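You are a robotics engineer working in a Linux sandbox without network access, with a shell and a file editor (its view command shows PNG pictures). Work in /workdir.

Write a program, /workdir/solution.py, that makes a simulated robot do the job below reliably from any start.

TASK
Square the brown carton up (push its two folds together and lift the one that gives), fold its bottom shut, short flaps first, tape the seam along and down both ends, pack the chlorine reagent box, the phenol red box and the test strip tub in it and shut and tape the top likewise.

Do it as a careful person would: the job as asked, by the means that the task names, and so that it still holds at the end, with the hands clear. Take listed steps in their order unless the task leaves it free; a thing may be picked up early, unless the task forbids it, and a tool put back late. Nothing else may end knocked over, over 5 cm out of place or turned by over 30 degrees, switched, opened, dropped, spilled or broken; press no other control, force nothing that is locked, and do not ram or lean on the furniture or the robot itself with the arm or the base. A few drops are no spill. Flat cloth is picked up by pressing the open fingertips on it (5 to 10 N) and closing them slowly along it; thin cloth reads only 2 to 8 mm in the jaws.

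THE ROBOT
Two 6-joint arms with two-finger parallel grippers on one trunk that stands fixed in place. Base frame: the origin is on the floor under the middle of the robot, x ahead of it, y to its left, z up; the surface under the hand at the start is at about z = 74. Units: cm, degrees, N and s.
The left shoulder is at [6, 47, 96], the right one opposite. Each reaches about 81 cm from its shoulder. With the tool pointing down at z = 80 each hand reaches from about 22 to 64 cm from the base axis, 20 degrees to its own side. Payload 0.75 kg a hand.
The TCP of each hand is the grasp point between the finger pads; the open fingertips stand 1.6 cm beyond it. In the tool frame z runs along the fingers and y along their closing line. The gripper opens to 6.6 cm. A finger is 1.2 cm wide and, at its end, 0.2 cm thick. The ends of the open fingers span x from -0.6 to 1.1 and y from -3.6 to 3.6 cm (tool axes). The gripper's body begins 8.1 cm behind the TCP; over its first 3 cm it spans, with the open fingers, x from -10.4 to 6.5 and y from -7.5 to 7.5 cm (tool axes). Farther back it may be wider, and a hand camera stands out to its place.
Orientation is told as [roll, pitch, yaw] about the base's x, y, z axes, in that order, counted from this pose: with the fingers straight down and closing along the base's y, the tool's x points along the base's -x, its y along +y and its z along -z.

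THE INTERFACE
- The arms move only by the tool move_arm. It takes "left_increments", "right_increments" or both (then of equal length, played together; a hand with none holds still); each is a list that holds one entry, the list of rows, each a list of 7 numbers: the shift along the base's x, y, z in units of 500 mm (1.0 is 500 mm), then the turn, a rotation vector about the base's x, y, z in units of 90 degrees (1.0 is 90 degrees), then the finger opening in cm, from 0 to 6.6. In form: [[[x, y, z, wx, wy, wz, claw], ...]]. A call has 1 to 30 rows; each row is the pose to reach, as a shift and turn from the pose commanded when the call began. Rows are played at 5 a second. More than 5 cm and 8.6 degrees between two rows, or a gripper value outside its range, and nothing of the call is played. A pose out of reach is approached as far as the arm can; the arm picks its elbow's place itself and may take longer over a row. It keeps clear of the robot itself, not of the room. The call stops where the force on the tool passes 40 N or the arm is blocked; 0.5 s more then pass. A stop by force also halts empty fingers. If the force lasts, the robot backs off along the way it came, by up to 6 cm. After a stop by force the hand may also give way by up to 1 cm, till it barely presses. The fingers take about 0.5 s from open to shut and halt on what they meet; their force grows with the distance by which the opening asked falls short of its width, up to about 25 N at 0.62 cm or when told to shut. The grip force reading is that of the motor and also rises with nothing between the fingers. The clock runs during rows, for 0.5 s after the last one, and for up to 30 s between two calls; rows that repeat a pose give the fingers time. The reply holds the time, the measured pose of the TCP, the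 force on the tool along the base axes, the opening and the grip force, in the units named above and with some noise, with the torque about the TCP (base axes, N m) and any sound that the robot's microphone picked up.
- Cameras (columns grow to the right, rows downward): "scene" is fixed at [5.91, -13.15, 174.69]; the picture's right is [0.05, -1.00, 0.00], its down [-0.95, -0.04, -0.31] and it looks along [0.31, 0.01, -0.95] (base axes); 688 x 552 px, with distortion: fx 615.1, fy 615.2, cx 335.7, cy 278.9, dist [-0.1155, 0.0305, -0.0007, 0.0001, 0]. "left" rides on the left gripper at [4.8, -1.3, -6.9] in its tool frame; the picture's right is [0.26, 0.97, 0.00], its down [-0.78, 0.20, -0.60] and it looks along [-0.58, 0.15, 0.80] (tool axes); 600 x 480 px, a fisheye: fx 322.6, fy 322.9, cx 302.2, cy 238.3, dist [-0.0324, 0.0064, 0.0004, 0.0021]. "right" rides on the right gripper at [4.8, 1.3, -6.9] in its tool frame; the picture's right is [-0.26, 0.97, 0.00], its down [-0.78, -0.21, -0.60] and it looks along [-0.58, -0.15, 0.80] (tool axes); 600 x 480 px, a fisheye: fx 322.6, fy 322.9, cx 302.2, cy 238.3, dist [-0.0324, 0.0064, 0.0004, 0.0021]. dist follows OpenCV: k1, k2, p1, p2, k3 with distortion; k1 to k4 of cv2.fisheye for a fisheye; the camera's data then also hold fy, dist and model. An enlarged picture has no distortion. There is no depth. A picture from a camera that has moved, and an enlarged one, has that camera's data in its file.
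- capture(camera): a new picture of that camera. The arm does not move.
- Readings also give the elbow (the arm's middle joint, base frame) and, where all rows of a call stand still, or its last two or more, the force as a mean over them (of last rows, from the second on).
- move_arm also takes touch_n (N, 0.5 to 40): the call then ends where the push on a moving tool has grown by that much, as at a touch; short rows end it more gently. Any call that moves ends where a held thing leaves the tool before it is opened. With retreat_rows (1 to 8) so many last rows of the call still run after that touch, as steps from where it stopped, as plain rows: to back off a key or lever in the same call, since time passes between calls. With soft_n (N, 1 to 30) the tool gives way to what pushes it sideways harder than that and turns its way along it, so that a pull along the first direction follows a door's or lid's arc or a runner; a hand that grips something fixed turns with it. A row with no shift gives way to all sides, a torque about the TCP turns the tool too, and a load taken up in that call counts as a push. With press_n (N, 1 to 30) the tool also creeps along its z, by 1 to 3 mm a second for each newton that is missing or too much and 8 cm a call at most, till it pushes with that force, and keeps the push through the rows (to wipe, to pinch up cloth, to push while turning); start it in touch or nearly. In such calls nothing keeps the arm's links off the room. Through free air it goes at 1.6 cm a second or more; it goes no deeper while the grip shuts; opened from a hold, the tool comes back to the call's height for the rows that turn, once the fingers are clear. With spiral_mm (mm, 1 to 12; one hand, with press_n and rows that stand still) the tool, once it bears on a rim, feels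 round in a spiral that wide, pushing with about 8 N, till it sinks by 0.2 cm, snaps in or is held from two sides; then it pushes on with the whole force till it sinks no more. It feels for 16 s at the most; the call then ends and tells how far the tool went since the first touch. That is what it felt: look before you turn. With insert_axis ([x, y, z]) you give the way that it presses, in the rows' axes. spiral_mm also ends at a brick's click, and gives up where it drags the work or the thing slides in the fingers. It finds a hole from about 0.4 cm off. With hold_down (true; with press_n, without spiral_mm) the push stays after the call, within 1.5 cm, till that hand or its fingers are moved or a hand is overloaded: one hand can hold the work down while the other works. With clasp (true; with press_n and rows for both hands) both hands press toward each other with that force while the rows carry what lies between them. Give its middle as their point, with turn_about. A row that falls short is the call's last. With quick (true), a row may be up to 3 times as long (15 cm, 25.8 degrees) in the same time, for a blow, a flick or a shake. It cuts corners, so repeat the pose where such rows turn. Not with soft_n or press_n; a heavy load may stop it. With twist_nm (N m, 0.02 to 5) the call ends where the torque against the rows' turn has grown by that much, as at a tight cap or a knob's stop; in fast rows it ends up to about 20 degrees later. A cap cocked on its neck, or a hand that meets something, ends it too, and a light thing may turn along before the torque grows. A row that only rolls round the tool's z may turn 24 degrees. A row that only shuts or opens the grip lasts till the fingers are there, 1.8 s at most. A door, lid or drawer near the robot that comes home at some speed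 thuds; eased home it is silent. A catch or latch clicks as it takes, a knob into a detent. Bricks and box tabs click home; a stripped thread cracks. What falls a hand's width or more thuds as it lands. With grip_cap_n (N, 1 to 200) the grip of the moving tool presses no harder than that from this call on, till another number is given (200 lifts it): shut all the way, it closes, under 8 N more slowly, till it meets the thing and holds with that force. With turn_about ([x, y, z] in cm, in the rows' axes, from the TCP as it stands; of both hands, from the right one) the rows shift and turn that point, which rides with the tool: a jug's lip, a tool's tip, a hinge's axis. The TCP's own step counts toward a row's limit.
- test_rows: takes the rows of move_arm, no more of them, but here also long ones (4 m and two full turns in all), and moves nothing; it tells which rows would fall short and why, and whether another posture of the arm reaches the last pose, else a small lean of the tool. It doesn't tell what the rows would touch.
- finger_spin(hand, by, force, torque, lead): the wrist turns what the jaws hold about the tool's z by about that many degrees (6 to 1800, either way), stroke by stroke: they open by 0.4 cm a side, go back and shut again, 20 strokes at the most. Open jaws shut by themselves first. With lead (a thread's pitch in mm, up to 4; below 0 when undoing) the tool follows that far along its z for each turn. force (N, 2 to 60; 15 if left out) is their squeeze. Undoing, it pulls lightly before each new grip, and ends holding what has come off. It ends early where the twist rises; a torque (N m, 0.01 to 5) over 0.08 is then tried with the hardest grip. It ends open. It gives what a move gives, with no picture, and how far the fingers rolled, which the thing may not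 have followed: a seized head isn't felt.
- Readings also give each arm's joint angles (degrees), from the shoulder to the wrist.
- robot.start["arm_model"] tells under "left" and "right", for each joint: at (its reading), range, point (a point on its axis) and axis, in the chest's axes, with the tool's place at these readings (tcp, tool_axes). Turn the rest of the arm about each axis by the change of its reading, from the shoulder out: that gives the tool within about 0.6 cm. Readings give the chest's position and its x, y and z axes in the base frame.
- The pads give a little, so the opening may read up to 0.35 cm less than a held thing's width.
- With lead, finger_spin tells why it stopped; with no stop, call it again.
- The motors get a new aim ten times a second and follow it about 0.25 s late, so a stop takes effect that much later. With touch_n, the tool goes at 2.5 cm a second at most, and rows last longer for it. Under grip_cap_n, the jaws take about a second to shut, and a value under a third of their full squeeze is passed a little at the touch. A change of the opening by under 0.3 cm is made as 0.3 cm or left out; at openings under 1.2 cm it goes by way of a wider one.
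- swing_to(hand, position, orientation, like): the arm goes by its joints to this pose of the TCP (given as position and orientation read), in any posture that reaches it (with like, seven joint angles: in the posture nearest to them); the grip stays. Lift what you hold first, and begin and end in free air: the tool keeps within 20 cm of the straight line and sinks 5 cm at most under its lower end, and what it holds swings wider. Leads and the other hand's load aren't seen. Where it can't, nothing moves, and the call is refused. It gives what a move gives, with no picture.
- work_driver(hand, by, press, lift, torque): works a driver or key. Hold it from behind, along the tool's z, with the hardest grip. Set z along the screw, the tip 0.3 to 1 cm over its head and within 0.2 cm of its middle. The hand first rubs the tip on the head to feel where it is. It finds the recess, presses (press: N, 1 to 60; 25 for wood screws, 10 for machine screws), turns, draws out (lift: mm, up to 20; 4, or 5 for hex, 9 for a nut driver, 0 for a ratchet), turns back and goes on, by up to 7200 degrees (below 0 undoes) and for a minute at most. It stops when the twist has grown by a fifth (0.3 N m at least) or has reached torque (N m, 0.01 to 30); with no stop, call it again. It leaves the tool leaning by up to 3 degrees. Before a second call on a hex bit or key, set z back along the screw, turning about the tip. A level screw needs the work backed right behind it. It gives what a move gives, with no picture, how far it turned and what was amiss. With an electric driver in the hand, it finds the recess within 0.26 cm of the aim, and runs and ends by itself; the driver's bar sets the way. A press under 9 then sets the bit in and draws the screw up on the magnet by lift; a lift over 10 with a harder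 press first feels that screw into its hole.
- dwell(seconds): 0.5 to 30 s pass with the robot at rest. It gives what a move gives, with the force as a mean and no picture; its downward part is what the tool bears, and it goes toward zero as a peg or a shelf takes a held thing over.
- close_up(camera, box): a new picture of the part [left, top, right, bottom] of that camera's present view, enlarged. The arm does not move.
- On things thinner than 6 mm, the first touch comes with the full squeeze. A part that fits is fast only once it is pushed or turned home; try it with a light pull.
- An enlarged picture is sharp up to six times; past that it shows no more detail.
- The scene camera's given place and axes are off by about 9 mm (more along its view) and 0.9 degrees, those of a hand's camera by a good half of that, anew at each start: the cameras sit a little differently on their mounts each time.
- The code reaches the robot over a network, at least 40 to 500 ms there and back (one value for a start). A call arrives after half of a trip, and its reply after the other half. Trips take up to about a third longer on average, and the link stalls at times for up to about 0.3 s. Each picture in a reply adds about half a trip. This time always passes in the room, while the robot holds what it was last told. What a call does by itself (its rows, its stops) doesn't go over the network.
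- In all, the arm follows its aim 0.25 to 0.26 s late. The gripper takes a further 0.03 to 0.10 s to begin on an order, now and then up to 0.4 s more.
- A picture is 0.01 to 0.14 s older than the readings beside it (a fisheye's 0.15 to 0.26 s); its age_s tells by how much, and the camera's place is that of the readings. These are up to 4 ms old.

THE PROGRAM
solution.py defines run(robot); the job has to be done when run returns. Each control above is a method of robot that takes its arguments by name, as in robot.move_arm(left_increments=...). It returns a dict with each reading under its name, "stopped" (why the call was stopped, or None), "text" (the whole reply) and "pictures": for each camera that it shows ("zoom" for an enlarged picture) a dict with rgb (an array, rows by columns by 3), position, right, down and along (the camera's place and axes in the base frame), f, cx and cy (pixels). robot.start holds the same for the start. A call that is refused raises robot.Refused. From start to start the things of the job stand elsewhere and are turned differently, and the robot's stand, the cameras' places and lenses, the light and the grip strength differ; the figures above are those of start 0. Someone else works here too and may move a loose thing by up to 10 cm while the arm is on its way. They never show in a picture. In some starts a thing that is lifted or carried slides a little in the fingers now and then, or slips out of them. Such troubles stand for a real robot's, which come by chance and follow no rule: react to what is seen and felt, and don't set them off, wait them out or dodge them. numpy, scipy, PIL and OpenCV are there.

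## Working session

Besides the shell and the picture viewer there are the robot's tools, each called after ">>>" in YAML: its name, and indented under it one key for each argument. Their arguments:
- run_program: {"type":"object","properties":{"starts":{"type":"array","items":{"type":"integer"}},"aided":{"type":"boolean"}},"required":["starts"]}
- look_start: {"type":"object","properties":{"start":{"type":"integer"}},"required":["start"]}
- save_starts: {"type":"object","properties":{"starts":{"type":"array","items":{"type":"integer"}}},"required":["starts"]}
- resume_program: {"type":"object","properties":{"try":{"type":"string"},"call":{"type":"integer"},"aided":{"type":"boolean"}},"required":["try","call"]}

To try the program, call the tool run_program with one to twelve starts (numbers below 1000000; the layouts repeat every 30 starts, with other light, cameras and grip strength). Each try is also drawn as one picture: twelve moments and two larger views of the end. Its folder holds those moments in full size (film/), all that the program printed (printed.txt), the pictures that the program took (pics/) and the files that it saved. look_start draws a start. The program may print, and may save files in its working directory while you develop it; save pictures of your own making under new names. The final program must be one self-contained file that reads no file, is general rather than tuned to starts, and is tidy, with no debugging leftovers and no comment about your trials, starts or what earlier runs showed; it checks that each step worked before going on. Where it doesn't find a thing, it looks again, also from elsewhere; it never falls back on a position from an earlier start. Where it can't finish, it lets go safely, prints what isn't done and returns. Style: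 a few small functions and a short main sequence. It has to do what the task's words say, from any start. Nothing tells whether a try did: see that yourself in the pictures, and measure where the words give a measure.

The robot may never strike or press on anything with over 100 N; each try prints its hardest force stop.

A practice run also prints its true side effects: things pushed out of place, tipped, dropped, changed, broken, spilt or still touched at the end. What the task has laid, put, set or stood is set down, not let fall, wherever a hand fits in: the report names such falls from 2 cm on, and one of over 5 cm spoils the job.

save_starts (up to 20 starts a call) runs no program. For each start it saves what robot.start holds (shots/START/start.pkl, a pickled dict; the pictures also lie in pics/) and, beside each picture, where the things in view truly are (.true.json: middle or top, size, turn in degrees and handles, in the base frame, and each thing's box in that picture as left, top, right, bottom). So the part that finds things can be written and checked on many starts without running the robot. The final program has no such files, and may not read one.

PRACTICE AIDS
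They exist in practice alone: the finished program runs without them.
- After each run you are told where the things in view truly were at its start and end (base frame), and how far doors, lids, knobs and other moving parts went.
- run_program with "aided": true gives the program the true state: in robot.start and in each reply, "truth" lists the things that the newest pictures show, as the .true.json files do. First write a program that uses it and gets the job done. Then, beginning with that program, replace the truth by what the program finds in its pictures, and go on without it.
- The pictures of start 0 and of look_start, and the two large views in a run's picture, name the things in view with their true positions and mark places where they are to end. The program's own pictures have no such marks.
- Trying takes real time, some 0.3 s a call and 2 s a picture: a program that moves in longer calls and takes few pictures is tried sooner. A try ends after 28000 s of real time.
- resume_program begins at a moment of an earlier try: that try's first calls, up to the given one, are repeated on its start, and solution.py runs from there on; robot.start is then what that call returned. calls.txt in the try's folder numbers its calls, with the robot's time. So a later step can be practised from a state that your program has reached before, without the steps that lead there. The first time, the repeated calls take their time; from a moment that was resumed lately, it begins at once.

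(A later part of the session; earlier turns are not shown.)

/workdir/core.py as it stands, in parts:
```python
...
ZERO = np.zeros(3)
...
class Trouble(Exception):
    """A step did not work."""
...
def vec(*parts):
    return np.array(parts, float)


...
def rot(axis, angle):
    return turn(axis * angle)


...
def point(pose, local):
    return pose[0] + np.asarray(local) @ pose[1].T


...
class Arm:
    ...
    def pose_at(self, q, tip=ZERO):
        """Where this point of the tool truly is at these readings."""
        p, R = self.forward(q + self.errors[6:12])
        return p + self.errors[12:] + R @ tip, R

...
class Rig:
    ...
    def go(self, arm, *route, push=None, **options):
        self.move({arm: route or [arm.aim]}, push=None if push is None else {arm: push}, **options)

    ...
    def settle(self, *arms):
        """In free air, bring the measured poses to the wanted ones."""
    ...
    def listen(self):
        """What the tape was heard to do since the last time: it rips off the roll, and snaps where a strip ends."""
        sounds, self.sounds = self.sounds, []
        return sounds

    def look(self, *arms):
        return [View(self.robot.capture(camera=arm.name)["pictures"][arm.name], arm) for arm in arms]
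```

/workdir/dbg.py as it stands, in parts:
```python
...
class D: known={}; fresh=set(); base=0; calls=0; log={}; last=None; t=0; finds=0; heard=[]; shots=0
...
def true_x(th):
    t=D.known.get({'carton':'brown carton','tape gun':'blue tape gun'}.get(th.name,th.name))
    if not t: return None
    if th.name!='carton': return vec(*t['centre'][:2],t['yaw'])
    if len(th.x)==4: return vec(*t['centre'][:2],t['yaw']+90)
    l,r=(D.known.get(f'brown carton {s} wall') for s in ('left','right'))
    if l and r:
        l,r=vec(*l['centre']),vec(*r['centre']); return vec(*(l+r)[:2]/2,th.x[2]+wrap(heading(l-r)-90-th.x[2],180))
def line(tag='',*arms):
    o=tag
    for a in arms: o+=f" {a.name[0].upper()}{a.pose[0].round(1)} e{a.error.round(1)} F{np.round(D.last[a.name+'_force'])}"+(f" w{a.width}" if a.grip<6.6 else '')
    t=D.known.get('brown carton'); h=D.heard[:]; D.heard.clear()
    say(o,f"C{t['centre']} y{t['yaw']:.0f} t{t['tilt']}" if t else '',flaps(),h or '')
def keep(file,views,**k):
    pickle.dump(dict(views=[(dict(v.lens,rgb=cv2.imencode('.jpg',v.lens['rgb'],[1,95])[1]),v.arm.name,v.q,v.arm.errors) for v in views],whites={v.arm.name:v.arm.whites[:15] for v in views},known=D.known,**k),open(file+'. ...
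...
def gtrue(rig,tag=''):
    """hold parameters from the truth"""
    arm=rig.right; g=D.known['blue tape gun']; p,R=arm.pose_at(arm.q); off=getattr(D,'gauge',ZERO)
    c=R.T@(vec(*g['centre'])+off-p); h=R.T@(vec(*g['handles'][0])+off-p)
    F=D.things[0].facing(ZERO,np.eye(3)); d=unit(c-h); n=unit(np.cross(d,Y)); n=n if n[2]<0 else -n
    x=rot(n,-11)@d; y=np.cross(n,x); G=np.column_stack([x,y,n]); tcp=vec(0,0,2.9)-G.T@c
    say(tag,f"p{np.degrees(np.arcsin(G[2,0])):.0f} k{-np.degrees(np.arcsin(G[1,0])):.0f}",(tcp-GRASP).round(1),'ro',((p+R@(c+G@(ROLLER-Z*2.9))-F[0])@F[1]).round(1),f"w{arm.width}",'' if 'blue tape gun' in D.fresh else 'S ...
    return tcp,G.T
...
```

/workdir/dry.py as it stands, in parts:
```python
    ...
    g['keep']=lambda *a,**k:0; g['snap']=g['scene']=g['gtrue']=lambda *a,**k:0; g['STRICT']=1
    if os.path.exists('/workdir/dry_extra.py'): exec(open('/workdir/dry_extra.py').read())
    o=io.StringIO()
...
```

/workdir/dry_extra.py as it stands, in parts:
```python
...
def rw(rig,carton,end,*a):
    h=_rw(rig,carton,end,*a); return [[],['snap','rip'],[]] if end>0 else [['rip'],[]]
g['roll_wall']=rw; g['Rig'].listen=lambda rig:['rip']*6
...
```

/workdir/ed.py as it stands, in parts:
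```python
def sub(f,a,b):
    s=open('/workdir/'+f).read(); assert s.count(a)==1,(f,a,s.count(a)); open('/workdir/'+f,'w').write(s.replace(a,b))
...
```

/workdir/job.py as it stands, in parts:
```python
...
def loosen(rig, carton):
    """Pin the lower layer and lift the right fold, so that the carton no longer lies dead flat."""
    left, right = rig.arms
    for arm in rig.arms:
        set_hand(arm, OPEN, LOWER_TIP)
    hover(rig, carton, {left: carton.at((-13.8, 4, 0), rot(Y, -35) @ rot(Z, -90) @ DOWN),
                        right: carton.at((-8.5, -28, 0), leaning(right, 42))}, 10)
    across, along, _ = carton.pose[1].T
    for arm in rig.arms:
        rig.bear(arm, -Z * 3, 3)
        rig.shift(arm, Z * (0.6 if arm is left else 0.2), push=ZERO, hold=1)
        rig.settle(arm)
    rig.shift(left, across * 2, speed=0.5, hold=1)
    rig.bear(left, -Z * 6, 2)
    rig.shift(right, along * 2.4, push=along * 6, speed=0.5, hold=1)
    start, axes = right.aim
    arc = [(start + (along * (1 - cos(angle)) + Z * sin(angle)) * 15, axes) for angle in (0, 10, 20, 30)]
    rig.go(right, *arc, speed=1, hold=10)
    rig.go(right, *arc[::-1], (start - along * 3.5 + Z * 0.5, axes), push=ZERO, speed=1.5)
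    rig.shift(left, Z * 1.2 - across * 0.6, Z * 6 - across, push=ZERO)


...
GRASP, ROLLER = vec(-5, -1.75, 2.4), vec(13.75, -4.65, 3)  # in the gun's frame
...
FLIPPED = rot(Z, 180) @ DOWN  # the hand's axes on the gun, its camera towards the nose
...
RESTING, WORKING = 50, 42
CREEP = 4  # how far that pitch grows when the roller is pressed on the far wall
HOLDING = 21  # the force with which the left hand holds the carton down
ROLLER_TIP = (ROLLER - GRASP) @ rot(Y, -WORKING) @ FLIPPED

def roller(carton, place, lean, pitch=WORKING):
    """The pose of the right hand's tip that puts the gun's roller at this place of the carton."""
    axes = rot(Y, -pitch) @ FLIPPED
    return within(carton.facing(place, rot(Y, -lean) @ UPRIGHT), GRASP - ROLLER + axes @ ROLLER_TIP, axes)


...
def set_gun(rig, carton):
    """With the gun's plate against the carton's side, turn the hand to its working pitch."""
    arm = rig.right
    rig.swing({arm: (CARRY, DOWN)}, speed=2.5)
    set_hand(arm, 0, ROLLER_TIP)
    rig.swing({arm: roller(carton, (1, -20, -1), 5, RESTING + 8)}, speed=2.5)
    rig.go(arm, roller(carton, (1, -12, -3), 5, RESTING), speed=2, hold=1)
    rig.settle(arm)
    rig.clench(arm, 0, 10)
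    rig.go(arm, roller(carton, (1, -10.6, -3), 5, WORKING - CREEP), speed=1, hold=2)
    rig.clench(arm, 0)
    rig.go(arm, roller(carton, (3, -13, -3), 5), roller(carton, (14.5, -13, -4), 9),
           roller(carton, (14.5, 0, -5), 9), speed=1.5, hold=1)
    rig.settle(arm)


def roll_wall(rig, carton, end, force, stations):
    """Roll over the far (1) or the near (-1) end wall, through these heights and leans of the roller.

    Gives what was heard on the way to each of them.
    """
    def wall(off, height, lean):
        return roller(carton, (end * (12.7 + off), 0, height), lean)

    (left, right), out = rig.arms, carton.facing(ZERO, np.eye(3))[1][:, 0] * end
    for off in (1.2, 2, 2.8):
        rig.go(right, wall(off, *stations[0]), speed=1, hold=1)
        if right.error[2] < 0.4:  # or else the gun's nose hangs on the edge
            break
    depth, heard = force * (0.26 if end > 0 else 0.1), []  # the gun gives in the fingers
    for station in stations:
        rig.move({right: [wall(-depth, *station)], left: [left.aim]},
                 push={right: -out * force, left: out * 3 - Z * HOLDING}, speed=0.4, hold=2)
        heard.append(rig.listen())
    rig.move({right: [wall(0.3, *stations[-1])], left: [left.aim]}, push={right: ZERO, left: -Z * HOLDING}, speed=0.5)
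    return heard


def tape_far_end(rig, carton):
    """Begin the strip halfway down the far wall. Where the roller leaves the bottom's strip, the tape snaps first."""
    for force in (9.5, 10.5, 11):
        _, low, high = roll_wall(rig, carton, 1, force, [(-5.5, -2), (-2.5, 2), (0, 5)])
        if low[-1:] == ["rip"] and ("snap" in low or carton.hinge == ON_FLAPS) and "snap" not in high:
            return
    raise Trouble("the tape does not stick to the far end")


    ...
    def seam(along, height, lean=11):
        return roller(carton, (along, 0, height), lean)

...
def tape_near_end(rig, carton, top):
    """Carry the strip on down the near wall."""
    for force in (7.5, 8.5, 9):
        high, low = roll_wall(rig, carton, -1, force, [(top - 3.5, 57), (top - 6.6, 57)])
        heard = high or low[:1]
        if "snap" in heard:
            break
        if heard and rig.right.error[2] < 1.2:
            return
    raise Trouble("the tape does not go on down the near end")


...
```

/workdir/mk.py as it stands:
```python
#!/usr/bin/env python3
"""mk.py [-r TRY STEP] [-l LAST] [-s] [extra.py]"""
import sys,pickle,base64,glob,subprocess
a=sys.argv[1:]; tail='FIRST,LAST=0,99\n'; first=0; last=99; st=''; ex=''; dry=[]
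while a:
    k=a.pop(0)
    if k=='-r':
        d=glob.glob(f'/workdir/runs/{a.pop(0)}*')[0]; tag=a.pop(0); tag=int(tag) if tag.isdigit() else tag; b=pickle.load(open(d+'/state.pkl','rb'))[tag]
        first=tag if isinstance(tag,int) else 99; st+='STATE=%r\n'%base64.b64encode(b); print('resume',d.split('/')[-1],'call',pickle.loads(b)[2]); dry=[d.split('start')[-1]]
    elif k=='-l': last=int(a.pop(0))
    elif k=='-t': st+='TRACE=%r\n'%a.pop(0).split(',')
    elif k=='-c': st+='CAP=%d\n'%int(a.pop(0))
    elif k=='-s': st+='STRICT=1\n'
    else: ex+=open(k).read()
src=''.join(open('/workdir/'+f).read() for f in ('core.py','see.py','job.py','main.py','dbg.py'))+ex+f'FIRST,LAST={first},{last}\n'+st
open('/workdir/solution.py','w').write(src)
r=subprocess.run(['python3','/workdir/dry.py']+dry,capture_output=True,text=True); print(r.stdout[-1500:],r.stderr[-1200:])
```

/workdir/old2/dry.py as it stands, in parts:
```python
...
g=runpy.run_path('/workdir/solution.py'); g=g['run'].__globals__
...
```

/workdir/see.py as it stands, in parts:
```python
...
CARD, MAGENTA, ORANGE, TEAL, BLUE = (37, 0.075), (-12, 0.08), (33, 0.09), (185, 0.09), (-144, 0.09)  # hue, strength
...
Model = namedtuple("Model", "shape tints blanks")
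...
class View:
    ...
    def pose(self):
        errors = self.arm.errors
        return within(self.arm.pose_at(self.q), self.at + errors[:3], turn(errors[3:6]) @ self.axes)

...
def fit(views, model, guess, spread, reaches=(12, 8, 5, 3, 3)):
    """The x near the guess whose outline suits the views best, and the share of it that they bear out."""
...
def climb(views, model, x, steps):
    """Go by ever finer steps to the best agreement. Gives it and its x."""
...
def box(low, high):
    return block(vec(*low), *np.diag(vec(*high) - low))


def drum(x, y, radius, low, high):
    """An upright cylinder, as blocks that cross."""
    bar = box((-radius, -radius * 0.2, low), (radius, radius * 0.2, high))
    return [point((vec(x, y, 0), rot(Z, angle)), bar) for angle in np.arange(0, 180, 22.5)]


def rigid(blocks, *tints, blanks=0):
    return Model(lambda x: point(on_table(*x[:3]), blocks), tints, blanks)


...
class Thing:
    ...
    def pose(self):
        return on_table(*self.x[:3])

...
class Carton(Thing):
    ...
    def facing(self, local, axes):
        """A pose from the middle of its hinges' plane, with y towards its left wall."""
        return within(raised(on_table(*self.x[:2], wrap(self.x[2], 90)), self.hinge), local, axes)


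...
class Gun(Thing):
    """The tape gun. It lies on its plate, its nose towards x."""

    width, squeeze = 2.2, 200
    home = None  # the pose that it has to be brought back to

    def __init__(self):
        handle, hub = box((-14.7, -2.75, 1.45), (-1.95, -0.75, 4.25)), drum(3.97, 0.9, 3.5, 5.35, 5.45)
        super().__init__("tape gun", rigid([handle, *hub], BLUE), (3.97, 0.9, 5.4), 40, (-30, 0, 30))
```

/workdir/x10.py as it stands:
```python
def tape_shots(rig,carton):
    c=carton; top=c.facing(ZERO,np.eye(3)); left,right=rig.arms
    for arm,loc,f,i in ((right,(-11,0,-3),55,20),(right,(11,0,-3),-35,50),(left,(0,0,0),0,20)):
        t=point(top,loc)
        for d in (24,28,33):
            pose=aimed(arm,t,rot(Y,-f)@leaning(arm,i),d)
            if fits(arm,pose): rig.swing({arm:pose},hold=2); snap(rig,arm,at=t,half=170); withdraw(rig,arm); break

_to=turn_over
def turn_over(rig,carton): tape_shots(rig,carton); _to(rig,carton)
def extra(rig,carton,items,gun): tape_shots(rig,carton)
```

```bash
cd /workdir; for r in 114_start7 114_start3 114_start13 114_start19 114_start25; do echo $r; grep -h -E '\||find carton' runs/$r/log.txt | grep -B6 -A1 -E '\] +\[1[34]\.[0-9] -?0(\.[0-9])? -[45]' | sed -E 's/ T[-0-9.]+//; s/\] [^|]*\|/]/' | cut -c1-110 | grep -o -E '^\[[0-9]+\]|C\[[^]]*\]' | tr '\n' ' '; echo; done; grep -h -E '\||find carton' runs/114_start7/log.txt | sed -n 1,200p | grep -A22 -m1 'find carton.*' >/dev/null; awk '/== 7 /{p=1} p' runs/114_start7/log.txt | head -24 | cut -c1-170
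```

```text
114_start7

114_start3

114_start13

114_start19

114_start25

[447] == 7 tape the bottom t=754
[451] find carton lr [36.8 -6 77.3 92.4 88 88 45.5 47] err [-0.7 0.3 0.4] s0.89 moved 0.0 W=87 bb=44 bt=-1 fb=45 ft=2 lb=88 rb=88
[453] find tape g r [39.3 -59 9.7] err [-1.2 -0.2 -0.3] s0.95 moved 70.9
[457] find tape g rr [39.3 -59 9.9] err [-1.2 -0.2 -0.1] s0.97 moved 0.0
[459] find tape g r [39.3 -59 10] err [-1.2 -0.2 0] s0.92 moved 0.1
[468] shift(arm, Z * 0.9, gun.po| [10.9 -54.2 -15.3] e[-0 0 -0.1] T-0.13 F6 C[0 0.2 0.6] p0 k-1 [0.4 -0.4 0] ro [28.9 -49.7 -14.7] w6.58 ['taker=1.70']
[470] (rig, arm, gun)| [11.1 -54.2 -15.1] e[0.1 0.1 0] T0.16 F4 C[0 0.2 0.6] p-0 k-1 [0.5 -0.5 0.2] ro [28.9 -49.7 -14.7] w2.2
[471] go(arm, over_home(start, 1| [12.9 -53.5 4.7] e[0.1 -0 -0.1] T0.3 F10 C[0 0.2 0.6] p49 k-0 [-0.4 -0.6 -0.6] ro [29.9 -49 -3.4] w2.2
[472] swing({arm: carried(arm, s| [11 -42.7 9.3] e[0.2 -0 -0] T-0.01 F10 C[0 0.2 0.6] p49 k-0 [-0.4 -0.4 -0.9] ro [22.9 -35.2 -4] w2.2
[488] swing({arm: (CARRY, DOWN)}| [10.9 -42.7 9.3] e[0.2 -0 0] T-0.32 F10 C[0 0.5 1.1] p48 k-0 [0.1 0.6 -0.4] ro [-2.7 -42 -3.9] w2.2
[489] swing({arm: roller(carton,| [1.1 -25.2 -0.1] e[0.2 -0.1 0.1] T0.19 F8 C[0 0.5 1.1] p49 k-1 [-0.1 -0 0] ro [1 -23 -0.7] w2.2
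[490] go(arm, roller(carton, (1,| [1.1 -14.6 -2.7] e[0.2 -0 0] T0.22 F8 C[0 0.5 1.1] p48 k-1 [-0.2 -0 0] ro [0.9 -12.5 -3.2] w2.2
[494] clench(arm, 0, 10)| [1.1 -14.5 -2.4] e[0.1 0.1 0.4] T0.06 F9 C[0 0.5 1.1] p48 k-0 [-0.2 -0 0] ro [1 -12.4 -2.8] w2.2
[495] go(arm, roller(carton, (1,| [1.3 -9.6 -2.9] e[0.3 -0.3 0.1] T0.16 F9 C[0 0.5 1.3] p39 k-0 [-0.2 -0 0.2] ro [1.2 -10.3 -3.1] w2.2
[496] clench(arm, 0)| [1.3 -9.5 -2.9] e[0.3 -0.2 0.1] T0.18 F9 C[0 0.5 1.3] p39 k-1 [-0.1 0 0.2] ro [1 -10.3 -3.1] w2.2
[497] go(arm, roller(carton, (3,| [14.4 -0.1 -5.2] e[-0.1 -0.1 -0.2] T0.25 F13 C[0 0.6 1.1] p39 k-0 [-0.2 0 0.2] ro [14.2 -0.8 -5.3] w2.2
[501] go(right, wall(1, *start),| [13.9 -0.1 -5] e[0.2 -0.1 -0] T-0.15 F17 C[0 0.6 1.1] p39 k-1 [-0.2 -0 0.2] ro [13.6 -0.9 -5.1] w2.2
[502] move({right: [wall(-depth,| [10.3 -0 -5.4] e[-0.3 -0 -0.4] T-0.95 F21 C[-0 0.4 0.8] p40 k7 [-0.4 0.1 0.2] ro [12.5 -0.5 -6.1] w2.42
[503] go(right, wall(-depth, *fi| [10 0.3 -0.5] e[-0.6 0.3 -0.5] T-0.94 F13 C[-0.2 0.4 0.8] p39 k7 [-0.3 0.1 0.2] ro [12.4 -0.4 -0.9] w2.42 ['rip']
[504] move({right: [wall(0.3, *f| [12.9 -0.1 -0] e[-0.1 -0.1 -0] T-0.04 F16 C[-0.1 0.4 0.6] p46 k-0 [-0.6 0 0.1] ro [12.8 1.2 -0.6] w2.2
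[505] go(right, seam(12.8, 2.6, | [9.1 -0.2 3.1] e[-0.1 -0.2 -0.6] T0.25 F16 C[-0.1 0.4 0.6] p45 k-1 [-0.6 0 0.1] ro [9 1 2.5] w2.2
[509] go(right, seam(1, top), sp| [1.7 -0.5 2.9] e[0.7 -0.5 -0] T0.06 F12 C[-0.1 0.4 0.6] p46 k-0 [-0.6 0 -0] ro [1.7 0.7 2.3] w2.2 ['rip', 'rip, rip']
[512] go(right, seam(-10.8, top)| [-10.3 -0.3 2.9] e[0.5 -0.3 -0.1] T0.01 F10 C[-0.2 0.4 0.8] p45 k-1 [-0.5 0 0] ro [-10.5 0.7 2.3] w2.2 ['rip, rip, rip']
[517] go(right, seam(-11, top + | [-11.1 -0.3 3.4] e[-0.1 -0.3 -0.2] T0.01 F9 C[0 0.7 0.8] p45 k-1 [-0.6 -0 0] ro [-11.3 0.8 2.8] w2.2
```

```bash
cd /workdir; cp job.py old2/job_125.py; python3 - <<'E'
from ed import *
sub('see.py','''    home = None  # the pose that it has to be brought back to

    def __init__(self):
        handle, hub = box((-14.7, -2.75, 1.45), (-1.95, -0.75, 4.25)), drum(3.97, 0.9, 3.5, 5.35, 5.45)
        super().__init__("tape gun", rigid([handle, *hub], BLUE), (3.97, 0.9, 5.4), 40, (-30, 0, 30))''','''    handle, hub = box((-14.7, -2.75, 1.45), (-1.95, -0.75, 4.25)), drum(3.97, 0.9, 3.5, 5.35, 5.45)
    home = None  # the pose that it has to be brought back to

    def __init__(self):
        super().__init__("tape gun", rigid([self.handle, *self.hub], BLUE), (3.97, 0.9, 5.4), 40, (-30, 0, 30))''')
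sub('job.py','''def roll_wall(rig, carton, end, force, stations):
    """Roll over the far (1) or the near (-1) end wall, through these heights and leans of the roller.

    Gives what was heard on the way to each of them.
    """''','''def sight_roller(rig):
    """The tape sticks only near the seam's line. See by the gun's hub where its roller is, and make that the tip."""
    def hub(x):
        pitch, slid = x[0], vec(*x[1:], 0)
        return point(arm.pose_at(arm.q), (Gun.hub - GRASP - slid) @ rot(Y, -pitch) @ FLIPPED)

    arm, model, steps = rig.right, Model(hub, (BLUE,), 0), vec(3, 0.4, 0.2)
    views = rig.look(arm)
    x, support = fit(views, model, climb(views, model, vec(WORKING, 0, 0), steps)[1], steps)
    if support < 0.3:
        raise Trouble("the tape gun has slipped in the hand")
    arm.tip = (ROLLER - GRASP) @ rot(Y, SWAY - x[0]) @ FLIPPED


def roll_wall(rig, carton, end, force, stations):
    """Roll over the far (1) or the near (-1) end wall, through these heights and leans of the roller.

    Gives what was heard on the way to the wall, and then to each of them.
    """''')
sub('job.py','''    for off in (1.2, 2, 2.8):
        rig.go(right, wall(off''','''    sight_roller(rig)
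    for off in (1.2, 2, 2.8):
        rig.go(right, wall(off''')
sub('job.py','''    depth, heard = force * (0.26 if end > 0 else 0.1), []  # the gun gives in the fingers''','''    depth, heard = force * (0.26 if end > 0 else 0.1), [rig.listen()]  # the gun gives in the fingers''')
sub('job.py','''    for force in (9.5, 10.5, 11):
        _, low, high = roll_wall''','''    for force in (8.5, 9.5, 10.5):
        *_, low, high = roll_wall''')
sub('job.py','''    left, right = rig.arms
    rig.go(right, seam(12.8, 2.6, 9)''','''    left, right = rig.arms
    sight_roller(rig)
    rig.go(right, seam(12.8, 2.6, 9)''')
sub('job.py','''        high, low = roll_wall(rig, carton, -1, force, [(top - 3.5, 57), (top - 6.6, 57)])
        heard = high or low[:1]
        if "snap" in heard:''','''        early, high, low = roll_wall(rig, carton, -1, force, [(top - 3.5, 57), (top - 6.6, 57)])
        heard = high or low[:1]
        if "snap" in early + heard:''')
sub('job.py','''CREEP = 4  # how far that pitch grows when the roller is pressed on the far wall
''','''CREEP = 4  # how far that pitch grows when the roller is pressed on the far wall
SWAY = 1.5  # how far it falls while the roller is pressed elsewhere
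''')
sub('job.py','''    rig.go(arm, roller(carton, (3, -13, -3), 5), roller(carton, (14.5, -13, -4), 9),
           roller(carton, (14.5, 0, -5), 9), speed=1.5, hold=1)
    rig.settle(arm)''','''    rig.go(arm, roller(carton, (3, -13, -3), 5), roller(carton, (14.5, -13, -4), 9),
           roller(carton, (14.5, 0, -5), 9), speed=1.5, hold=1)
    rig.settle(arm)''')
sub('dry_extra.py',"return [[],['snap','rip'],[]] if end>0 else [['rip'],[]]","return [[],[],['snap','rip'],[]] if end>0 else [[],['rip'],[]]")
open('dry_extra.py','a').write('''
def sr(rig):
    import random
    g['D'].sr=getattr(g['D'],'sr',0)+1
    rig.right.tip=(g['ROLLER']-g['GRASP'])@g['rot'](g['Y'],g['SWAY']-[38,48,40,38,40,48][g['D'].sr%6-1])@g['FLIPPED']
g['sight_roller']=sr
''')
open('x1.py','a').write('''
_sr=sight_roller
def sight_roller(rig):
    _l=rig.look; vs=[]; rig.look=lambda *a: vs.extend(_l(*a)) or vs
    try: _sr(rig)
    finally:
        del rig.look; keep(f'hub{D.base+D.calls:04d}',vs); c=D.things[0]; F=c.facing(ZERO,np.eye(3))
        gtrue(rig,f'SIGHT| {D.fitx.round(1)} s{D.support:.2f} tip{((rig.right.pose[0]-F[0])@F[1]).round(1)} C{(true_x(c)-c.x[:3]+getattr(D,"gauge",0)).round(1)}')
''')
E
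cat dry.py | head -60; python3 mk.py -r 114_start25 14 -c 300 x1.py x10.py
```

```text
"""Runs solution.py against a mock that only follows the commands."""
import sys,pickle,glob,os,io,json,contextlib,numpy as np,runpy
os.makedirs('/tmp/dry',exist_ok=True); os.chdir('/tmp/dry')
for s in (sys.argv[1:] or ['12']):
    g=runpy.run_path('/workdir/solution.py'); g=g['run'].__globals__; vec=g['vec']
    st=pickle.load(open(f'/workdir/shots/{int(s)%30}/start.pkl','rb')); known=json.load(open('/workdir/v/layouts.json'))[str(int(s)%30)]
    class Mock:
        Refused=ZeroDivisionError
        def __init__(s): s.start=dict(st,truth=[])
        def __getattr__(s,n):
            def f(**k):
                for v in (k.get('left_increments'),k.get('right_increments')):
                    if v:
                        a=np.vstack([np.zeros(7),v[0]]); r=g['Rotation'].from_rotvec(a[:,3:6]*90,degrees=True)
                        assert np.linalg.norm(np.diff(a[:,:3],axis=0),axis=1).max()*50<5 and np.degrees((r[1:]*r[:-1].inv()).magnitude()).max()<8.6,'row too long'
                return dict(s.start,stopped=None,text='',pictures=dict(st['pictures'],zoom=st['pictures']['scene']))
            return f
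    rd=g['Arm'].read
    def read(s,r):
        if not hasattr(s,'joints'): return rd(s,r)
        s.q=s.joints; s.width=s.grip or getattr(g['D'],'width',0)
    g['Arm'].read=read
    def find(th,views,*a,**k):
        if not th.x[:2].any(): th.x[:3]=known[th.name]
        if hasattr(th,'width'): g['D'].width=th.width
        if th.name=='carton' and len(th.x)==4 and g['D'].calls>getattr(g['D'],'bore',1e9): th.x[:3]=44.2,-1,-2
        import traceback
        if th.name=='carton' and len(th.x)==4 and th.x[3]<6 and 'square' in [f.name for f in traceback.extract_stack()]:
            g['D'].sq=getattr(g['D'],'sq',0)+1
            if g['D'].sq>3: th.x[3]=10
        return 0
    g['Thing'].find=find
    g['Thing'].stayed=lambda *a:True
    def guesses(th,views,*a): find(th,views); return [th.x]
    g['Thing'].guesses=guesses
    def bear(rig,arm,force,most,**k): rig.go(arm,push=force); g['D'].bore=g['D'].calls
    g['Rig'].bear=bear
    g['Rig'].look=lambda s,*c:[]
    g['fit']=lambda v,m,x,*a,**k:(np.array(x,float),1)
    g['keep']=lambda *a,**k:0; g['snap']=g['scene']=g['gtrue']=lambda *a,**k:0; g['STRICT']=1
    if os.path.exists('/workdir/dry_extra.py'): exec(open('/workdir/dry_extra.py').read())
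    o=io.StringIO()
    g['LOG']=o
    try:
        with contextlib.redirect_stdout(o): g['run'](Mock())
    finally:
        L=o.getvalue().split('\n'); bad=[l for l in L if any(w in l for w in ('CRASH','RANGE','TROUBLE','GAVE','CLEAR'))]
        if os.environ.get('VERBOSE'): print(o.getvalue())
        print(s,'dry',[l for l in L if '==' in l][-1:],*bad[:5],sep='\n ' if bad else ' ')
resume 114_start25 call 661
25 dry ['[723] == end t=0']
 
```

>>> resume_program:
  try: "114_start25"
  call: 661
  aided: true

```text
start 25: the program ran to its end; ended at 1423 s after 103 calls; force stops 0; side effects: none; picture: runs/126_start25/film.png
truly, at the start (base frame, cm): brown carton middle [44.2, -10.9, 74.2], turned -81.0 degrees; chlorine reagent box middle [30.1, 6.3, 75.7], turned 69.0 degrees; brown carton inside top [39.8, -11.6, 81.8], turned -81.0 degrees; phenol red box middle [43.1, 17.0, 75.5], turned 9.0 degrees; test strip tub middle [53.7, 19.9, 76.2], turned 125.0 degrees; brown carton back bottom flap middle [37.8, -27.1, 75.1], turned to 0.0 degrees (shut 90.0, open 0.0); brown carton front bottom flap middle [35.5, -12.3, 74.2], turned to 0.0 degrees (shut 90.0, open 0.0); brown carton back wall middle [46.6, -25.7, 75.1], turned to 178.0 degrees (shut 90.0, open 0.0); brown carton left bottom flap middle [35.3, -8.8, 74.8], turned to 0.0 degrees (shut 90.0, open 0.0); brown carton left wall middle [43.7, -7.4, 74.8], turned to 2.0 degrees (shut 90.0, open 0.0); brown carton back top flap middle [55.4, -24.3, 75.1], turned to 0.0 degrees (shut 90.0, open 0.0); brown carton front top flap middle [53.0, -9.5, 74.2], turned to 0.0 degrees (shut 90.0, open 0.0); brown carton left top flap middle [52.1, -6.1, 74.8], turned to 0.0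 degrees (shut 90.0, open 0.0)
truly, at the end (base frame, cm): brown carton middle [37.9, 0.8, 79.2], turned -11.0 degrees; brown carton back top flap middle [35.9, -10.5, 84.3], turned to 90.3 degrees (shut 90.0, open 0.0); brown carton back wall middle [35.2, -14.3, 79.2], turned to 90.7 degrees (shut 90.0, open 0.0); brown carton right top flap middle [43.8, -8.1, 83.9], turned to 90.0 degrees (shut 90.0, open 0.0); brown carton left top flap middle [29.3, -5.3, 83.9], turned to 90.0 degrees (shut 90.0, open 0.0); brown carton front top flap middle [37.2, -2.9, 84.3], turned to 90.0 degrees (shut 90.0, open 0.0); brown carton right wall middle [47.6, -8.8, 79.2], turned to 89.3 degrees (shut 90.0, open 0.0); brown carton left wall middle [25.6, -4.6, 79.2], turned to 89.3 degrees (shut 90.0, open 0.0)
truly, parts that move: brown carton back bottom flap turns from 90 (shut) to 0 (open) degrees: 0 at the start, 0 to 90 on the way, 90 at the end; brown carton front bottom flap turns from 90 (shut) to 0 (open) degrees: 0 at the start, 0 to 90 on the way, 90 at the end; brown carton back wall turns from 90 (shut) to 0 (open) degrees: 178 at the start, 90.7 to 178 on the way, 90.7 at the end; brown carton left bottom flap turns from 90 (shut) to 0 (open) degrees: 0 at the start, 0 to 89.7 on the way, 89.7 at the end; brown carton left wall turns from 90 (shut) to 0 (open) degrees: 2 at the start, 2 to 89.3 on the way, 89.3 at the end; brown carton back top flap turns from 90 (shut) to 0 (open) degrees: 0 at the start, 0 to 90.3 on the way, 90.3 at the end; brown carton front top flap turns from 90 (shut) to 0 (open) degrees: 0 at the start, 0 to 90.2 on the way, 90 at the end; brown carton left top flap turns from 90 (shut) to 0 (open) degrees: 0 at the start, 0 to 90.3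 on the way, 90 at the end
```

```bash
cd /workdir; ls runs | tail -3; grep -E 'SIGHT|TROUB|STOP|GAVE|== |wall\(|seam\(' runs/126_start25/log.txt | sed -E 's/ T[-0-9.]+//' | cut -c1-175; ./ms 126 'a*' 3
```

```text
124_start25
125_start25
126_start25
[661] == 14 tape the top t=1205
[709] SIGHT| [37.3 -0.1 -0.5] s0.50 tip[14.4 -2.2 -5] C[-0.1 0.4 -0.5] p39 k0 [-0 -0.1 -0.3] ro [14.6 -1.5 -5.1] w2.19
[710] go(right, wall(off, *stati| [13.9 -0.2 -5.6] e[-0 -0.2 -0.1] F17 C[-0.1 0.4 -0.5] p39 k0 [0 -0.2 -0.3] ro [14.1 0.5 -5.7] w2.19
[711] move({right: [wall(-depth,| [9.3 0.4 -5.9] e[-1.2 0.4 -0.4] F20 C[-0.1 0.4 -0.5] p39 k10 [-0.1 -0.1 -0.3] ro [12.6 1.4 -6.6] w2.46 ['rip']
[712] move({right: [wall(-depth,| [9 0.3 -3.1] e[-1.5 0.3 -0.6] F21 C[-0.1 0.4 -0.5] p38 k11 [-0.1 -0.1 -0.3] ro [12.6 1.2 -3.5] w2.46 ['rip, snap, rip']
[713] move({right: [wall(-depth,| [9 0.4 -0.7] e[-1.5 0.4 -0.7] F15 C[-0.1 0.4 -0.5] p38 k10 [-0.2 -0.1 -0.3] ro [12.6 1.1 -1] w2.46 ['rip']
[714] move({right: [wall(0.3, *s| [12.9 -0.1 -0.1] e[-0.1 -0.1 -0.1] F16 C[-0.1 0.4 -0.5] p48 k1 [-0.5 -0.1 -0.6] ro [13.4 3.3 -0.8] w2.19
[715] SIGHT| [44.9 -0.9 -0.9] s0.65 tip[12.9 2.4 -0.3] C[-0.2 0.4 -0.6] p48 k1 [-0.5 -0.1 -0.6] ro [13.4 3.3 -0.8] w2.19
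[716] go(right, seam(12.8, 2.6, | [9.2 -0.1 3.2] e[-0 -0.1 -0.5] F16 C[-0.2 0.4 -0.6] p48 k1 [-0.5 -0 -0.6] ro [9.7 0.8 2.7] w2.19
[720] go(right, seam(1, top), sp| [1.7 -0.3 2.1] e[0.7 -0.3 -0] F11 C[-0.2 0.4 -0.6] p45 k0 [-0.5 -0.1 -0.5] ro [2 -0.2 1.7] w2.19 ['rip', 'rip, rip, rip']
[722] go(right, seam(-10, top), | [-9.5 -0.3 2.1] e[0.5 -0.3 -0] F10 C[-0.2 0.4 -0.6] p45 k-0 [-0.4 -0.2 -0.4] ro [-9.3 -0.1 1.7] w2.19 ['rip, rip, rip']
[727] go(right, seam(-11.6, top)| [-12 -0.5 1.6] e[-0.4 -0.5 -0.5] F3 C[-0.2 0.4 -0.6] p45 k1 [-0.4 -0.1 -0.3] ro [-11.6 -0.2 1.2] w2.19 ['rip']
[728] go(right, seam(-11.6, top | [-11.7 -0.1 2.5] e[-0.1 -0.1 -0.3] F9 C[-0.2 0.4 -0.6] p45 k0 [-0.4 -0.1 -0.4] ro [-11.4 0.1 2.1] w2.19
[729] go(right, seam(-12, top + | [-13.8 0 1.9] e[-0.2 0 -0.3] F9 C[-0.2 0.4 -0.6] p44 k-0 [-0.5 -0.2 -0.2] ro [-13.3 0.1 1.7] w2.19
[730] SIGHT| [42.3 -0.7 -0.7] s0.76 tip[-13.8 -0.8 1.9] C[-0.2 0.4 -0.6] p44 k-0 [-0.5 -0.2 -0.2] ro [-13.4 0.1 1.7] w2.19
[731] go(right, wall(off, *stati| [-13.9 -0.1 -1.6] e[-0 -0.1 -0.2] F8 C[-0.2 0.4 -0.6] p45 k0 [-0.5 -0.1 -0.2] ro [-13.4 1.1 -1.7] w2.19
[732] move({right: [wall(-depth,| [-11.7 0.1 -1.3] e[0.2 0.1 0] F15 C[-0.2 0.4 -0.6] p42 k-8 [-0.6 -0.2 -0.3] ro [-13 0.1 -3.5] w2.4 ['rip']
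[733] move({right: [wall(-depth,| [-11.7 0.2 -4.2] e[0.3 0.2 0.3] F5 C[-0.2 0.4 -0.6] p42 k-9 [-0.5 -0.2 -0.3] ro [-13.2 0.4 -6.4] w2.4 ['rip, snap, rip']
[734] move({right: [wall(0.3, *s| [-13.1 -0.1 -4.5] e[-0.1 -0.1 -0.1] F9 C[-0.2 0.4 -0.6] p42 k-8 [-0.5 -0.2 -0.3] ro [-14.5 0 -6.7] w2.4
[749] == end t=1393
3
```

View /workdir/v/m.jpg

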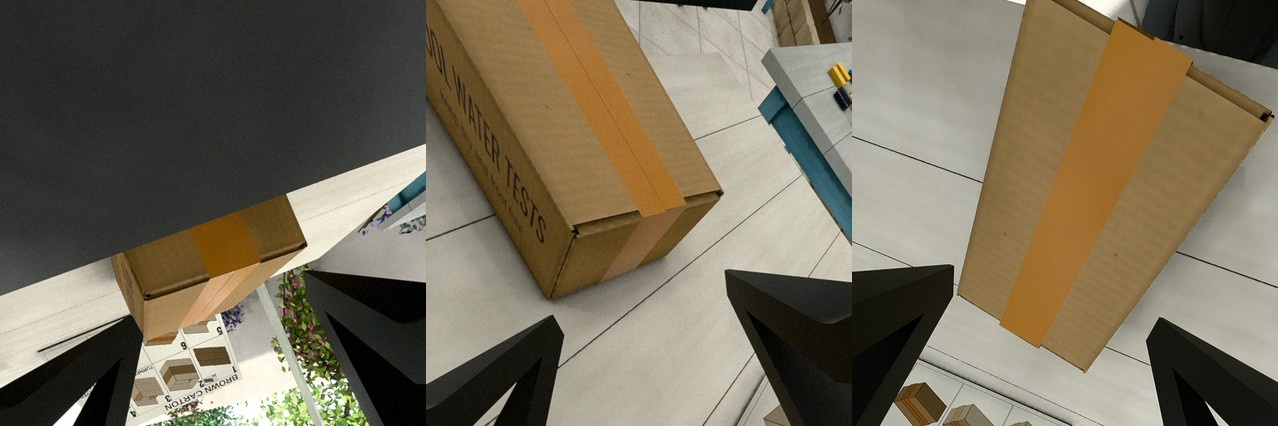

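```bash
cd /workdir; python3 - <<'E'
from ed import *
sub('job.py','def sight_roller(rig):','def sight_roller(rig, sway):')
sub('job.py','rot(Y, SWAY - x[0])','rot(Y, sway - x[0])')
sub('job.py','''    sight_roller(rig)
    for off in''','''    sight_roller(rig, SWAY if end < 0 else 0)
    for off in''')
sub('job.py','''    sight_roller(rig)
    rig.go(right, seam(12.8''','''    sight_roller(rig, SWAY)
    rig.go(right, seam(12.8''')
sub('job.py','SWAY = 1.5 ','SWAY = 2 ')
sub('dry_extra.py','def sr(rig):','def sr(rig,sway):')
sub('dry_extra.py',"g['SWAY']-[38","sway-[37")
sub('x1.py','def sight_roller(rig):','def sight_roller(rig,sway):')
sub('x1.py','_sr(rig)','_sr(rig,sway)')
E
python3 mk.py -c 1400 x1.py x10.py; nproc; (python3 dry.py $(seq 0 9) > /tmp/d1 2>&1 & python3 dry.py $(seq 10 19) > /tmp/d2 2>&1 & python3 dry.py $(seq 20 29) > /tmp/d3 2>&1; wait); cat /tmp/d1 /tmp/d2 /tmp/d3 | cut -c1-170
```

```text
12
 dry
 ['[435] == end t=0']
 [144] CLEAR left ['swing', 'pl', 'play'] [45.2 20.9 85] 78.4 38.9 56.1
 [144] CLEAR right ['swing', 'pl', 'play'] [43.6 -23 85] 78.4 36.6 53.8
 [256] CLEAR left ['swing', 'pl', 'play'] [39.7 11.2 86.8] 77.2 33.6 49.7
 [256] CLEAR right ['swing', 'pl', 'play'] [33.3 -25.2 86.8] 77.2 23.3 39.4
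 
2
0
 dry
 ['[429] == end t=0']
 [140] CLEAR left ['swing', 'pl', 'play'] [45.2 20.9 85] 78.4 38.9 56.1
 [140] CLEAR right ['swing', 'pl', 'play'] [43.6 -23 85] 78.4 36.6 53.8
 [251] CLEAR left ['swing', 'pl', 'play'] [39.7 11.2 86.8] 77.2 33.6 49.7
 [251] CLEAR right ['swing', 'pl', 'play'] [33.3 -25.2 86.8] 77.2 23.3 39.4
1
 dry
 ['[431] == end t=0']
 [142] CLEAR left ['swing', 'pl', 'play'] [45.2 20.9 85] 78.4 38.9 56.1
 [142] CLEAR right ['swing', 'pl', 'play'] [43.6 -23 85] 78.4 36.6 53.8
 [253] CLEAR left ['swing', 'pl', 'play'] [39.7 11.2 86.8] 77.2 33.6 49.7
 [253] CLEAR right ['swing', 'pl', 'play'] [33.3 -25.2 86.8] 77.2 23.3 39.4
2
 dry
 ['[434] == end t=0']
 [145] CLEAR left ['swing', 'pl', 'play'] [45.2 20.9 85] 78.4 38.9 56.1
 [145] CLEAR right ['swing', 'pl', 'play'] [43.6 -23 85] 78.4 36.6 53.8
 [256] CLEAR left ['swing', 'pl', 'play'] [39.7 11.2 86.8] 77.2 33.6 49.7
 [256] CLEAR right ['swing', 'pl', 'play'] [33.3 -25.2 86.8] 77.2 23.3 39.4
3
 dry
 ['[438] == end t=0']
 [147] CLEAR left ['swing', 'pl', 'play'] [45.2 20.9 85] 78.4 38.9 56.1
 [147] CLEAR right ['swing', 'pl', 'play'] [43.6 -23 85] 78.4 36.6 53.8
 [259] CLEAR left ['swing', 'pl', 'play'] [39.7 11.2 86.8] 77.2 33.6 49.7
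 [259] CLEAR right ['swing', 'pl', 'play'] [33.3 -25.2 86.8] 77.2 23.3 39.4
4
 dry
 ['[425] == end t=0']
 [140] CLEAR left ['swing', 'pl', 'play'] [45.2 20.9 85] 78.4 38.9 56.1
 [140] CLEAR right ['swing', 'pl', 'play'] [43.6 -23 85] 78.4 36.6 53.8
 [249] CLEAR left ['swing', 'pl', 'play'] [39.7 11.2 86.8] 77.2 33.6 49.7
 [249] CLEAR right ['swing', 'pl', 'play'] [33.3 -25.2 86.8] 77.2 23.3 39.4
5
 dry
 ['[431] == end t=0']
 [142] CLEAR left ['swing', 'pl', 'play'] [45.2 20.9 85] 78.4 38.9 56.1
 [142] CLEAR right ['swing', 'pl', 'play'] [43.6 -23 85] 78.4 36.6 53.8
 [253] CLEAR left ['swing', 'pl', 'play'] [39.7 11.2 86.8] 77.2 33.6 49.7
 [253] CLEAR right ['swing', 'pl', 'play'] [33.3 -25.2 86.8] 77.2 23.3 39.4
6
 dry
 ['[430] == end t=0']
 [142] CLEAR left ['swing', 'pl', 'play'] [45.2 20.9 85] 78.4 38.9 56.1
 [142] CLEAR right ['swing', 'pl', 'play'] [43.6 -23 85] 78.4 36.6 53.8
 [253] CLEAR left ['swing', 'pl', 'play'] [39.7 11.2 86.8] 77.2 33.6 49.7
 [253] CLEAR right ['swing', 'pl', 'play'] [33.3 -25.2 86.8] 77.2 23.3 39.4
7
 dry
 ['[435] == end t=0']
 [153] CLEAR left ['swing', 'pl', 'play'] [45.2 20.9 85] 78.4 38.9 56.1
 [153] CLEAR right ['swing', 'pl', 'play'] [43.6 -23 85] 78.4 36.6 53.8
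 [264] CLEAR left ['swing', 'pl', 'play'] [39.7 11.2 86.8] 77.2 33.6 49.7
 [264] CLEAR right ['swing', 'pl', 'play'] [33.3 -25.2 86.8] 77.2 23.3 39.4
8
 dry
 ['[431] == end t=0']
 [142] CLEAR left ['swing', 'pl', 'play'] [45.2 20.9 85] 78.4 38.9 56.1
 [142] CLEAR right ['swing', 'pl', 'play'] [43.6 -23 85] 78.4 36.6 53.8
 [253] CLEAR left ['swing', 'pl', 'play'] [39.7 11.2 86.8] 77.2 33.6 49.7
 [253] CLEAR right ['swing', 'pl', 'play'] [33.3 -25.2 86.8] 77.2 23.3 39.4
9
 dry
 ['[432] == end t=0']
 [143] CLEAR left ['swing', 'pl', 'play'] [45.2 20.9 85] 78.4 38.9 56.1
 [143] CLEAR right ['swing', 'pl', 'play'] [43.6 -23 85] 78.4 36.6 53.8
 [254] CLEAR left ['swing', 'pl', 'play'] [39.7 11.2 86.8] 77.2 33.6 49.7
 [254] CLEAR right ['swing', 'pl', 'play'] [33.3 -25.2 86.8] 77.2 23.3 39.4
10
 dry
 ['[427] == end t=0']
 [142] CLEAR left ['swing', 'pl', 'play'] [45.2 20.9 85] 78.4 38.9 56.1
 [142] CLEAR right ['swing', 'pl', 'play'] [43.6 -23 85] 78.4 36.6 53.8
 [251] CLEAR left ['swing', 'pl', 'play'] [39.7 11.2 86.8] 77.2 33.6 49.7
 [251] CLEAR right ['swing', 'pl', 'play'] [33.3 -25.2 86.8] 77.2 23.3 39.4
11
 dry
 ['[425] == end t=0']
 [143] CLEAR left ['swing', 'pl', 'play'] [45.2 20.9 85] 78.4 38.9 56.1
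 [143] CLEAR right ['swing', 'pl', 'play'] [43.6 -23 85] 78.4 36.6 53.8
 [254] CLEAR left ['swing', 'pl', 'play'] [39.7 11.2 86.8] 77.2 33.6 49.7
 [254] CLEAR right ['swing', 'pl', 'play'] [33.3 -25.2 86.8] 77.2 23.3 39.4
12
 dry
 ['[435] == end t=0']
 [144] CLEAR left ['swing', 'pl', 'play'] [45.2 20.9 85] 78.4 38.9 56.1
 [144] CLEAR right ['swing', 'pl', 'play'] [43.6 -23 85] 78.4 36.6 53.8
 [256] CLEAR left ['swing', 'pl', 'play'] [39.7 11.2 86.8] 77.2 33.6 49.7
 [256] CLEAR right ['swing', 'pl', 'play'] [33.3 -25.2 86.8] 77.2 23.3 39.4
13
 dry
 ['[433] == end t=0']
 [144] CLEAR left ['swing', 'pl', 'play'] [45.2 20.9 85] 78.4 38.9 56.1
 [144] CLEAR right ['swing', 'pl', 'play'] [43.6 -23 85] 78.4 36.6 53.8
 [255] CLEAR left ['swing', 'pl', 'play'] [39.7 11.2 86.8] 77.2 33.6 49.7
 [255] CLEAR right ['swing', 'pl', 'play'] [33.3 -25.2 86.8] 77.2 23.3 39.4
14
 dry
 ['[438] == end t=0']
 [149] CLEAR left ['swing', 'pl', 'play'] [45.2 20.9 85] 78.4 38.9 56.1
 [149] CLEAR right ['swing', 'pl', 'play'] [43.6 -23 85] 78.4 36.6 53.8
 [260] CLEAR left ['swing', 'pl', 'play'] [39.7 11.2 86.8] 77.2 33.6 49.7
 [260] CLEAR right ['swing', 'pl', 'play'] [33.3 -25.2 86.8] 77.2 23.3 39.4
15
 dry
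 ['[435] == end t=0']
 [144] CLEAR left ['swing', 'pl', 'play'] [45.2 20.9 85] 78.4 38.9 56.1
 [144] CLEAR right ['swing', 'pl', 'play'] [43.6 -23 85] 78.4 36.6 53.8
 [256] CLEAR left ['swing', 'pl', 'play'] [39.7 11.2 86.8] 77.2 33.6 49.7
 [256] CLEAR right ['swing', 'pl', 'play'] [33.3 -25.2 86.8] 77.2 23.3 39.4
16
 dry
 ['[437] == end t=0']
 [146] CLEAR left ['swing', 'pl', 'play'] [45.2 20.9 85] 78.4 38.9 56.1
 [146] CLEAR right ['swing', 'pl', 'play'] [43.6 -23 85] 78.4 36.6 53.8
 [258] CLEAR left ['swing', 'pl', 'play'] [39.7 11.2 86.8] 77.2 33.6 49.7
 [258] CLEAR right ['swing', 'pl', 'play'] [33.3 -25.2 86.8] 77.2 23.3 39.4
17
 dry
 ['[443] == end t=0']
 [152] CLEAR left ['swing', 'pl', 'play'] [45.2 20.9 85] 78.4 38.9 56.1
 [152] CLEAR right ['swing', 'pl', 'play'] [43.6 -23 85] 78.4 36.6 53.8
 [264] CLEAR left ['swing', 'pl', 'play'] [39.7 11.2 86.8] 77.2 33.6 49.7
 [264] CLEAR right ['swing', 'pl', 'play'] [33.3 -25.2 86.8] 77.2 23.3 39.4
18
 dry
 ['[435] == end t=0']
 [144] CLEAR left ['swing', 'pl', 'play'] [45.2 20.9 85] 78.4 38.9 56.1
 [144] CLEAR right ['swing', 'pl', 'play'] [43.6 -23 85] 78.4 36.6 53.8
 [256] CLEAR left ['swing', 'pl', 'play'] [39.7 11.2 86.8] 77.2 33.6 49.7
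 [256] CLEAR right ['swing', 'pl', 'play'] [33.3 -25.2 86.8] 77.2 23.3 39.4
19
 dry
 ['[423] == end t=0']
 [134] CLEAR left ['swing', 'pl', 'play'] [45.2 20.9 85] 78.4 38.9 56.1
 [134] CLEAR right ['swing', 'pl', 'play'] [43.6 -23 85] 78.4 36.6 53.8
 [245] CLEAR left ['swing', 'pl', 'play'] [39.7 11.2 86.8] 77.2 33.6 49.7
 [245] CLEAR right ['swing', 'pl', 'play'] [33.3 -25.2 86.8] 77.2 23.3 39.4
20
 dry
 ['[434] == end t=0']
 [143] CLEAR left ['swing', 'pl', 'play'] [45.2 20.9 85] 78.4 38.9 56.1
 [143] CLEAR right ['swing', 'pl', 'play'] [43.6 -23 85] 78.4 36.6 53.8
 [255] CLEAR left ['swing', 'pl', 'play'] [39.7 11.2 86.8] 77.2 33.6 49.7
 [255] CLEAR right ['swing', 'pl', 'play'] [33.3 -25.2 86.8] 77.2 23.3 39.4
21
 dry
 ['[433] == end t=0']
 [144] CLEAR left ['swing', 'pl', 'play'] [45.2 20.9 85] 78.4 38.9 56.1
 [144] CLEAR right ['swing', 'pl', 'play'] [43.6 -23 85] 78.4 36.6 53.8
 [255] CLEAR left ['swing', 'pl', 'play'] [39.7 11.2 86.8] 77.2 33.6 49.7
 [255] CLEAR right ['swing', 'pl', 'play'] [33.3 -25.2 86.8] 77.2 23.3 39.4
22
 dry
 ['[434] == end t=0']
 [152] CLEAR left ['swing', 'pl', 'play'] [45.2 20.9 85] 78.4 38.9 56.1
 [152] CLEAR right ['swing', 'pl', 'play'] [43.6 -23 85] 78.4 36.6 53.8
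 [263] CLEAR left ['swing', 'pl', 'play'] [39.7 11.2 86.8] 77.2 33.6 49.7
 [263] CLEAR right ['swing', 'pl', 'play'] [33.3 -25.2 86.8] 77.2 23.3 39.4
23
 dry
 ['[427] == end t=0']
 [143] CLEAR left ['swing', 'pl', 'play'] [45.2 20.9 85] 78.4 38.9 56.1
 [143] CLEAR right ['swing', 'pl', 'play'] [43.6 -23 85] 78.4 36.6 53.8
 [255] CLEAR left ['swing', 'pl', 'play'] [39.7 11.2 86.8] 77.2 33.6 49.7
 [255] CLEAR right ['swing', 'pl', 'play'] [33.3 -25.2 86.8] 77.2 23.3 39.4
24
 dry
 ['[435] == end t=0']
 [146] CLEAR left ['swing', 'pl', 'play'] [45.2 20.9 85] 78.4 38.9 56.1
 [146] CLEAR right ['swing', 'pl', 'play'] [43.6 -23 85] 78.4 36.6 53.8
 [257] CLEAR left ['swing', 'pl', 'play'] [39.7 11.2 86.8] 77.2 33.6 49.7
 [257] CLEAR right ['swing', 'pl', 'play'] [33.3 -25.2 86.8] 77.2 23.3 39.4
25
 dry
 ['[432] == end t=0']
 [144] CLEAR left ['swing', 'pl', 'play'] [45.2 20.9 85] 78.4 38.9 56.1
 [144] CLEAR right ['swing', 'pl', 'play'] [43.6 -23 85] 78.4 36.6 53.8
 [255] CLEAR left ['swing', 'pl', 'play'] [39.7 11.2 86.8] 77.2 33.6 49.7
 [255] CLEAR right ['swing', 'pl', 'play'] [33.3 -25.2 86.8] 77.2 23.3 39.4
26
 dry
 ['[429] == end t=0']
 [142] CLEAR left ['swing', 'pl', 'play'] [45.2 20.9 85] 78.4 38.9 56.1
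 [142] CLEAR right ['swing', 'pl', 'play'] [43.6 -23 85] 78.4 36.6 53.8
 [252] CLEAR left ['swing', 'pl', 'play'] [39.7 11.2 86.8] 77.2 33.6 49.7
 [252] CLEAR right ['swing', 'pl', 'play'] [33.3 -25.2 86.8] 77.2 23.3 39.4
27
 dry
 ['[443] == end t=0']
 [154] CLEAR left ['swing', 'pl', 'play'] [45.2 20.9 85] 78.4 38.9 56.1
 [154] CLEAR right ['swing', 'pl', 'play'] [43.6 -23 85] 78.4 36.6 53.8
 [265] CLEAR left ['swing', 'pl', 'play'] [39.7 11.2 86.8] 77.2 33.6 49.7
 [265] CLEAR right ['swing', 'pl', 'play'] [33.3 -25.2 86.8] 77.2 23.3 39.4
28
 dry
 ['[434] == end t=0']
 [143] CLEAR left ['swing', 'pl', 'play'] [45.2 20.9 85] 78.4 38.9 56.1
 [143] CLEAR right ['swing', 'pl', 'play'] [43.6 -23 85] 78.4 36.6 53.8
 [255] CLEAR left ['swing', 'pl', 'play'] [39.7 11.2 86.8] 77.2 33.6 49.7
 [255] CLEAR right ['swing', 'pl', 'play'] [33.3 -25.2 86.8] 77.2 23.3 39.4
29
 dry
 ['[429] == end t=0']
 [144] CLEAR left ['swing', 'pl', 'play'] [45.2 20.9 85] 78.4 38.9 56.1
 [144] CLEAR right ['swing', 'pl', 'play'] [43.6 -23 85] 78.4 36.6 53.8
 [253] CLEAR left ['swing', 'pl', 'play'] [39.7 11.2 86.8] 77.2 33.6 49.7
 [253] CLEAR right ['swing', 'pl', 'play'] [33.3 -25.2 86.8] 77.2 23.3 39.4
```

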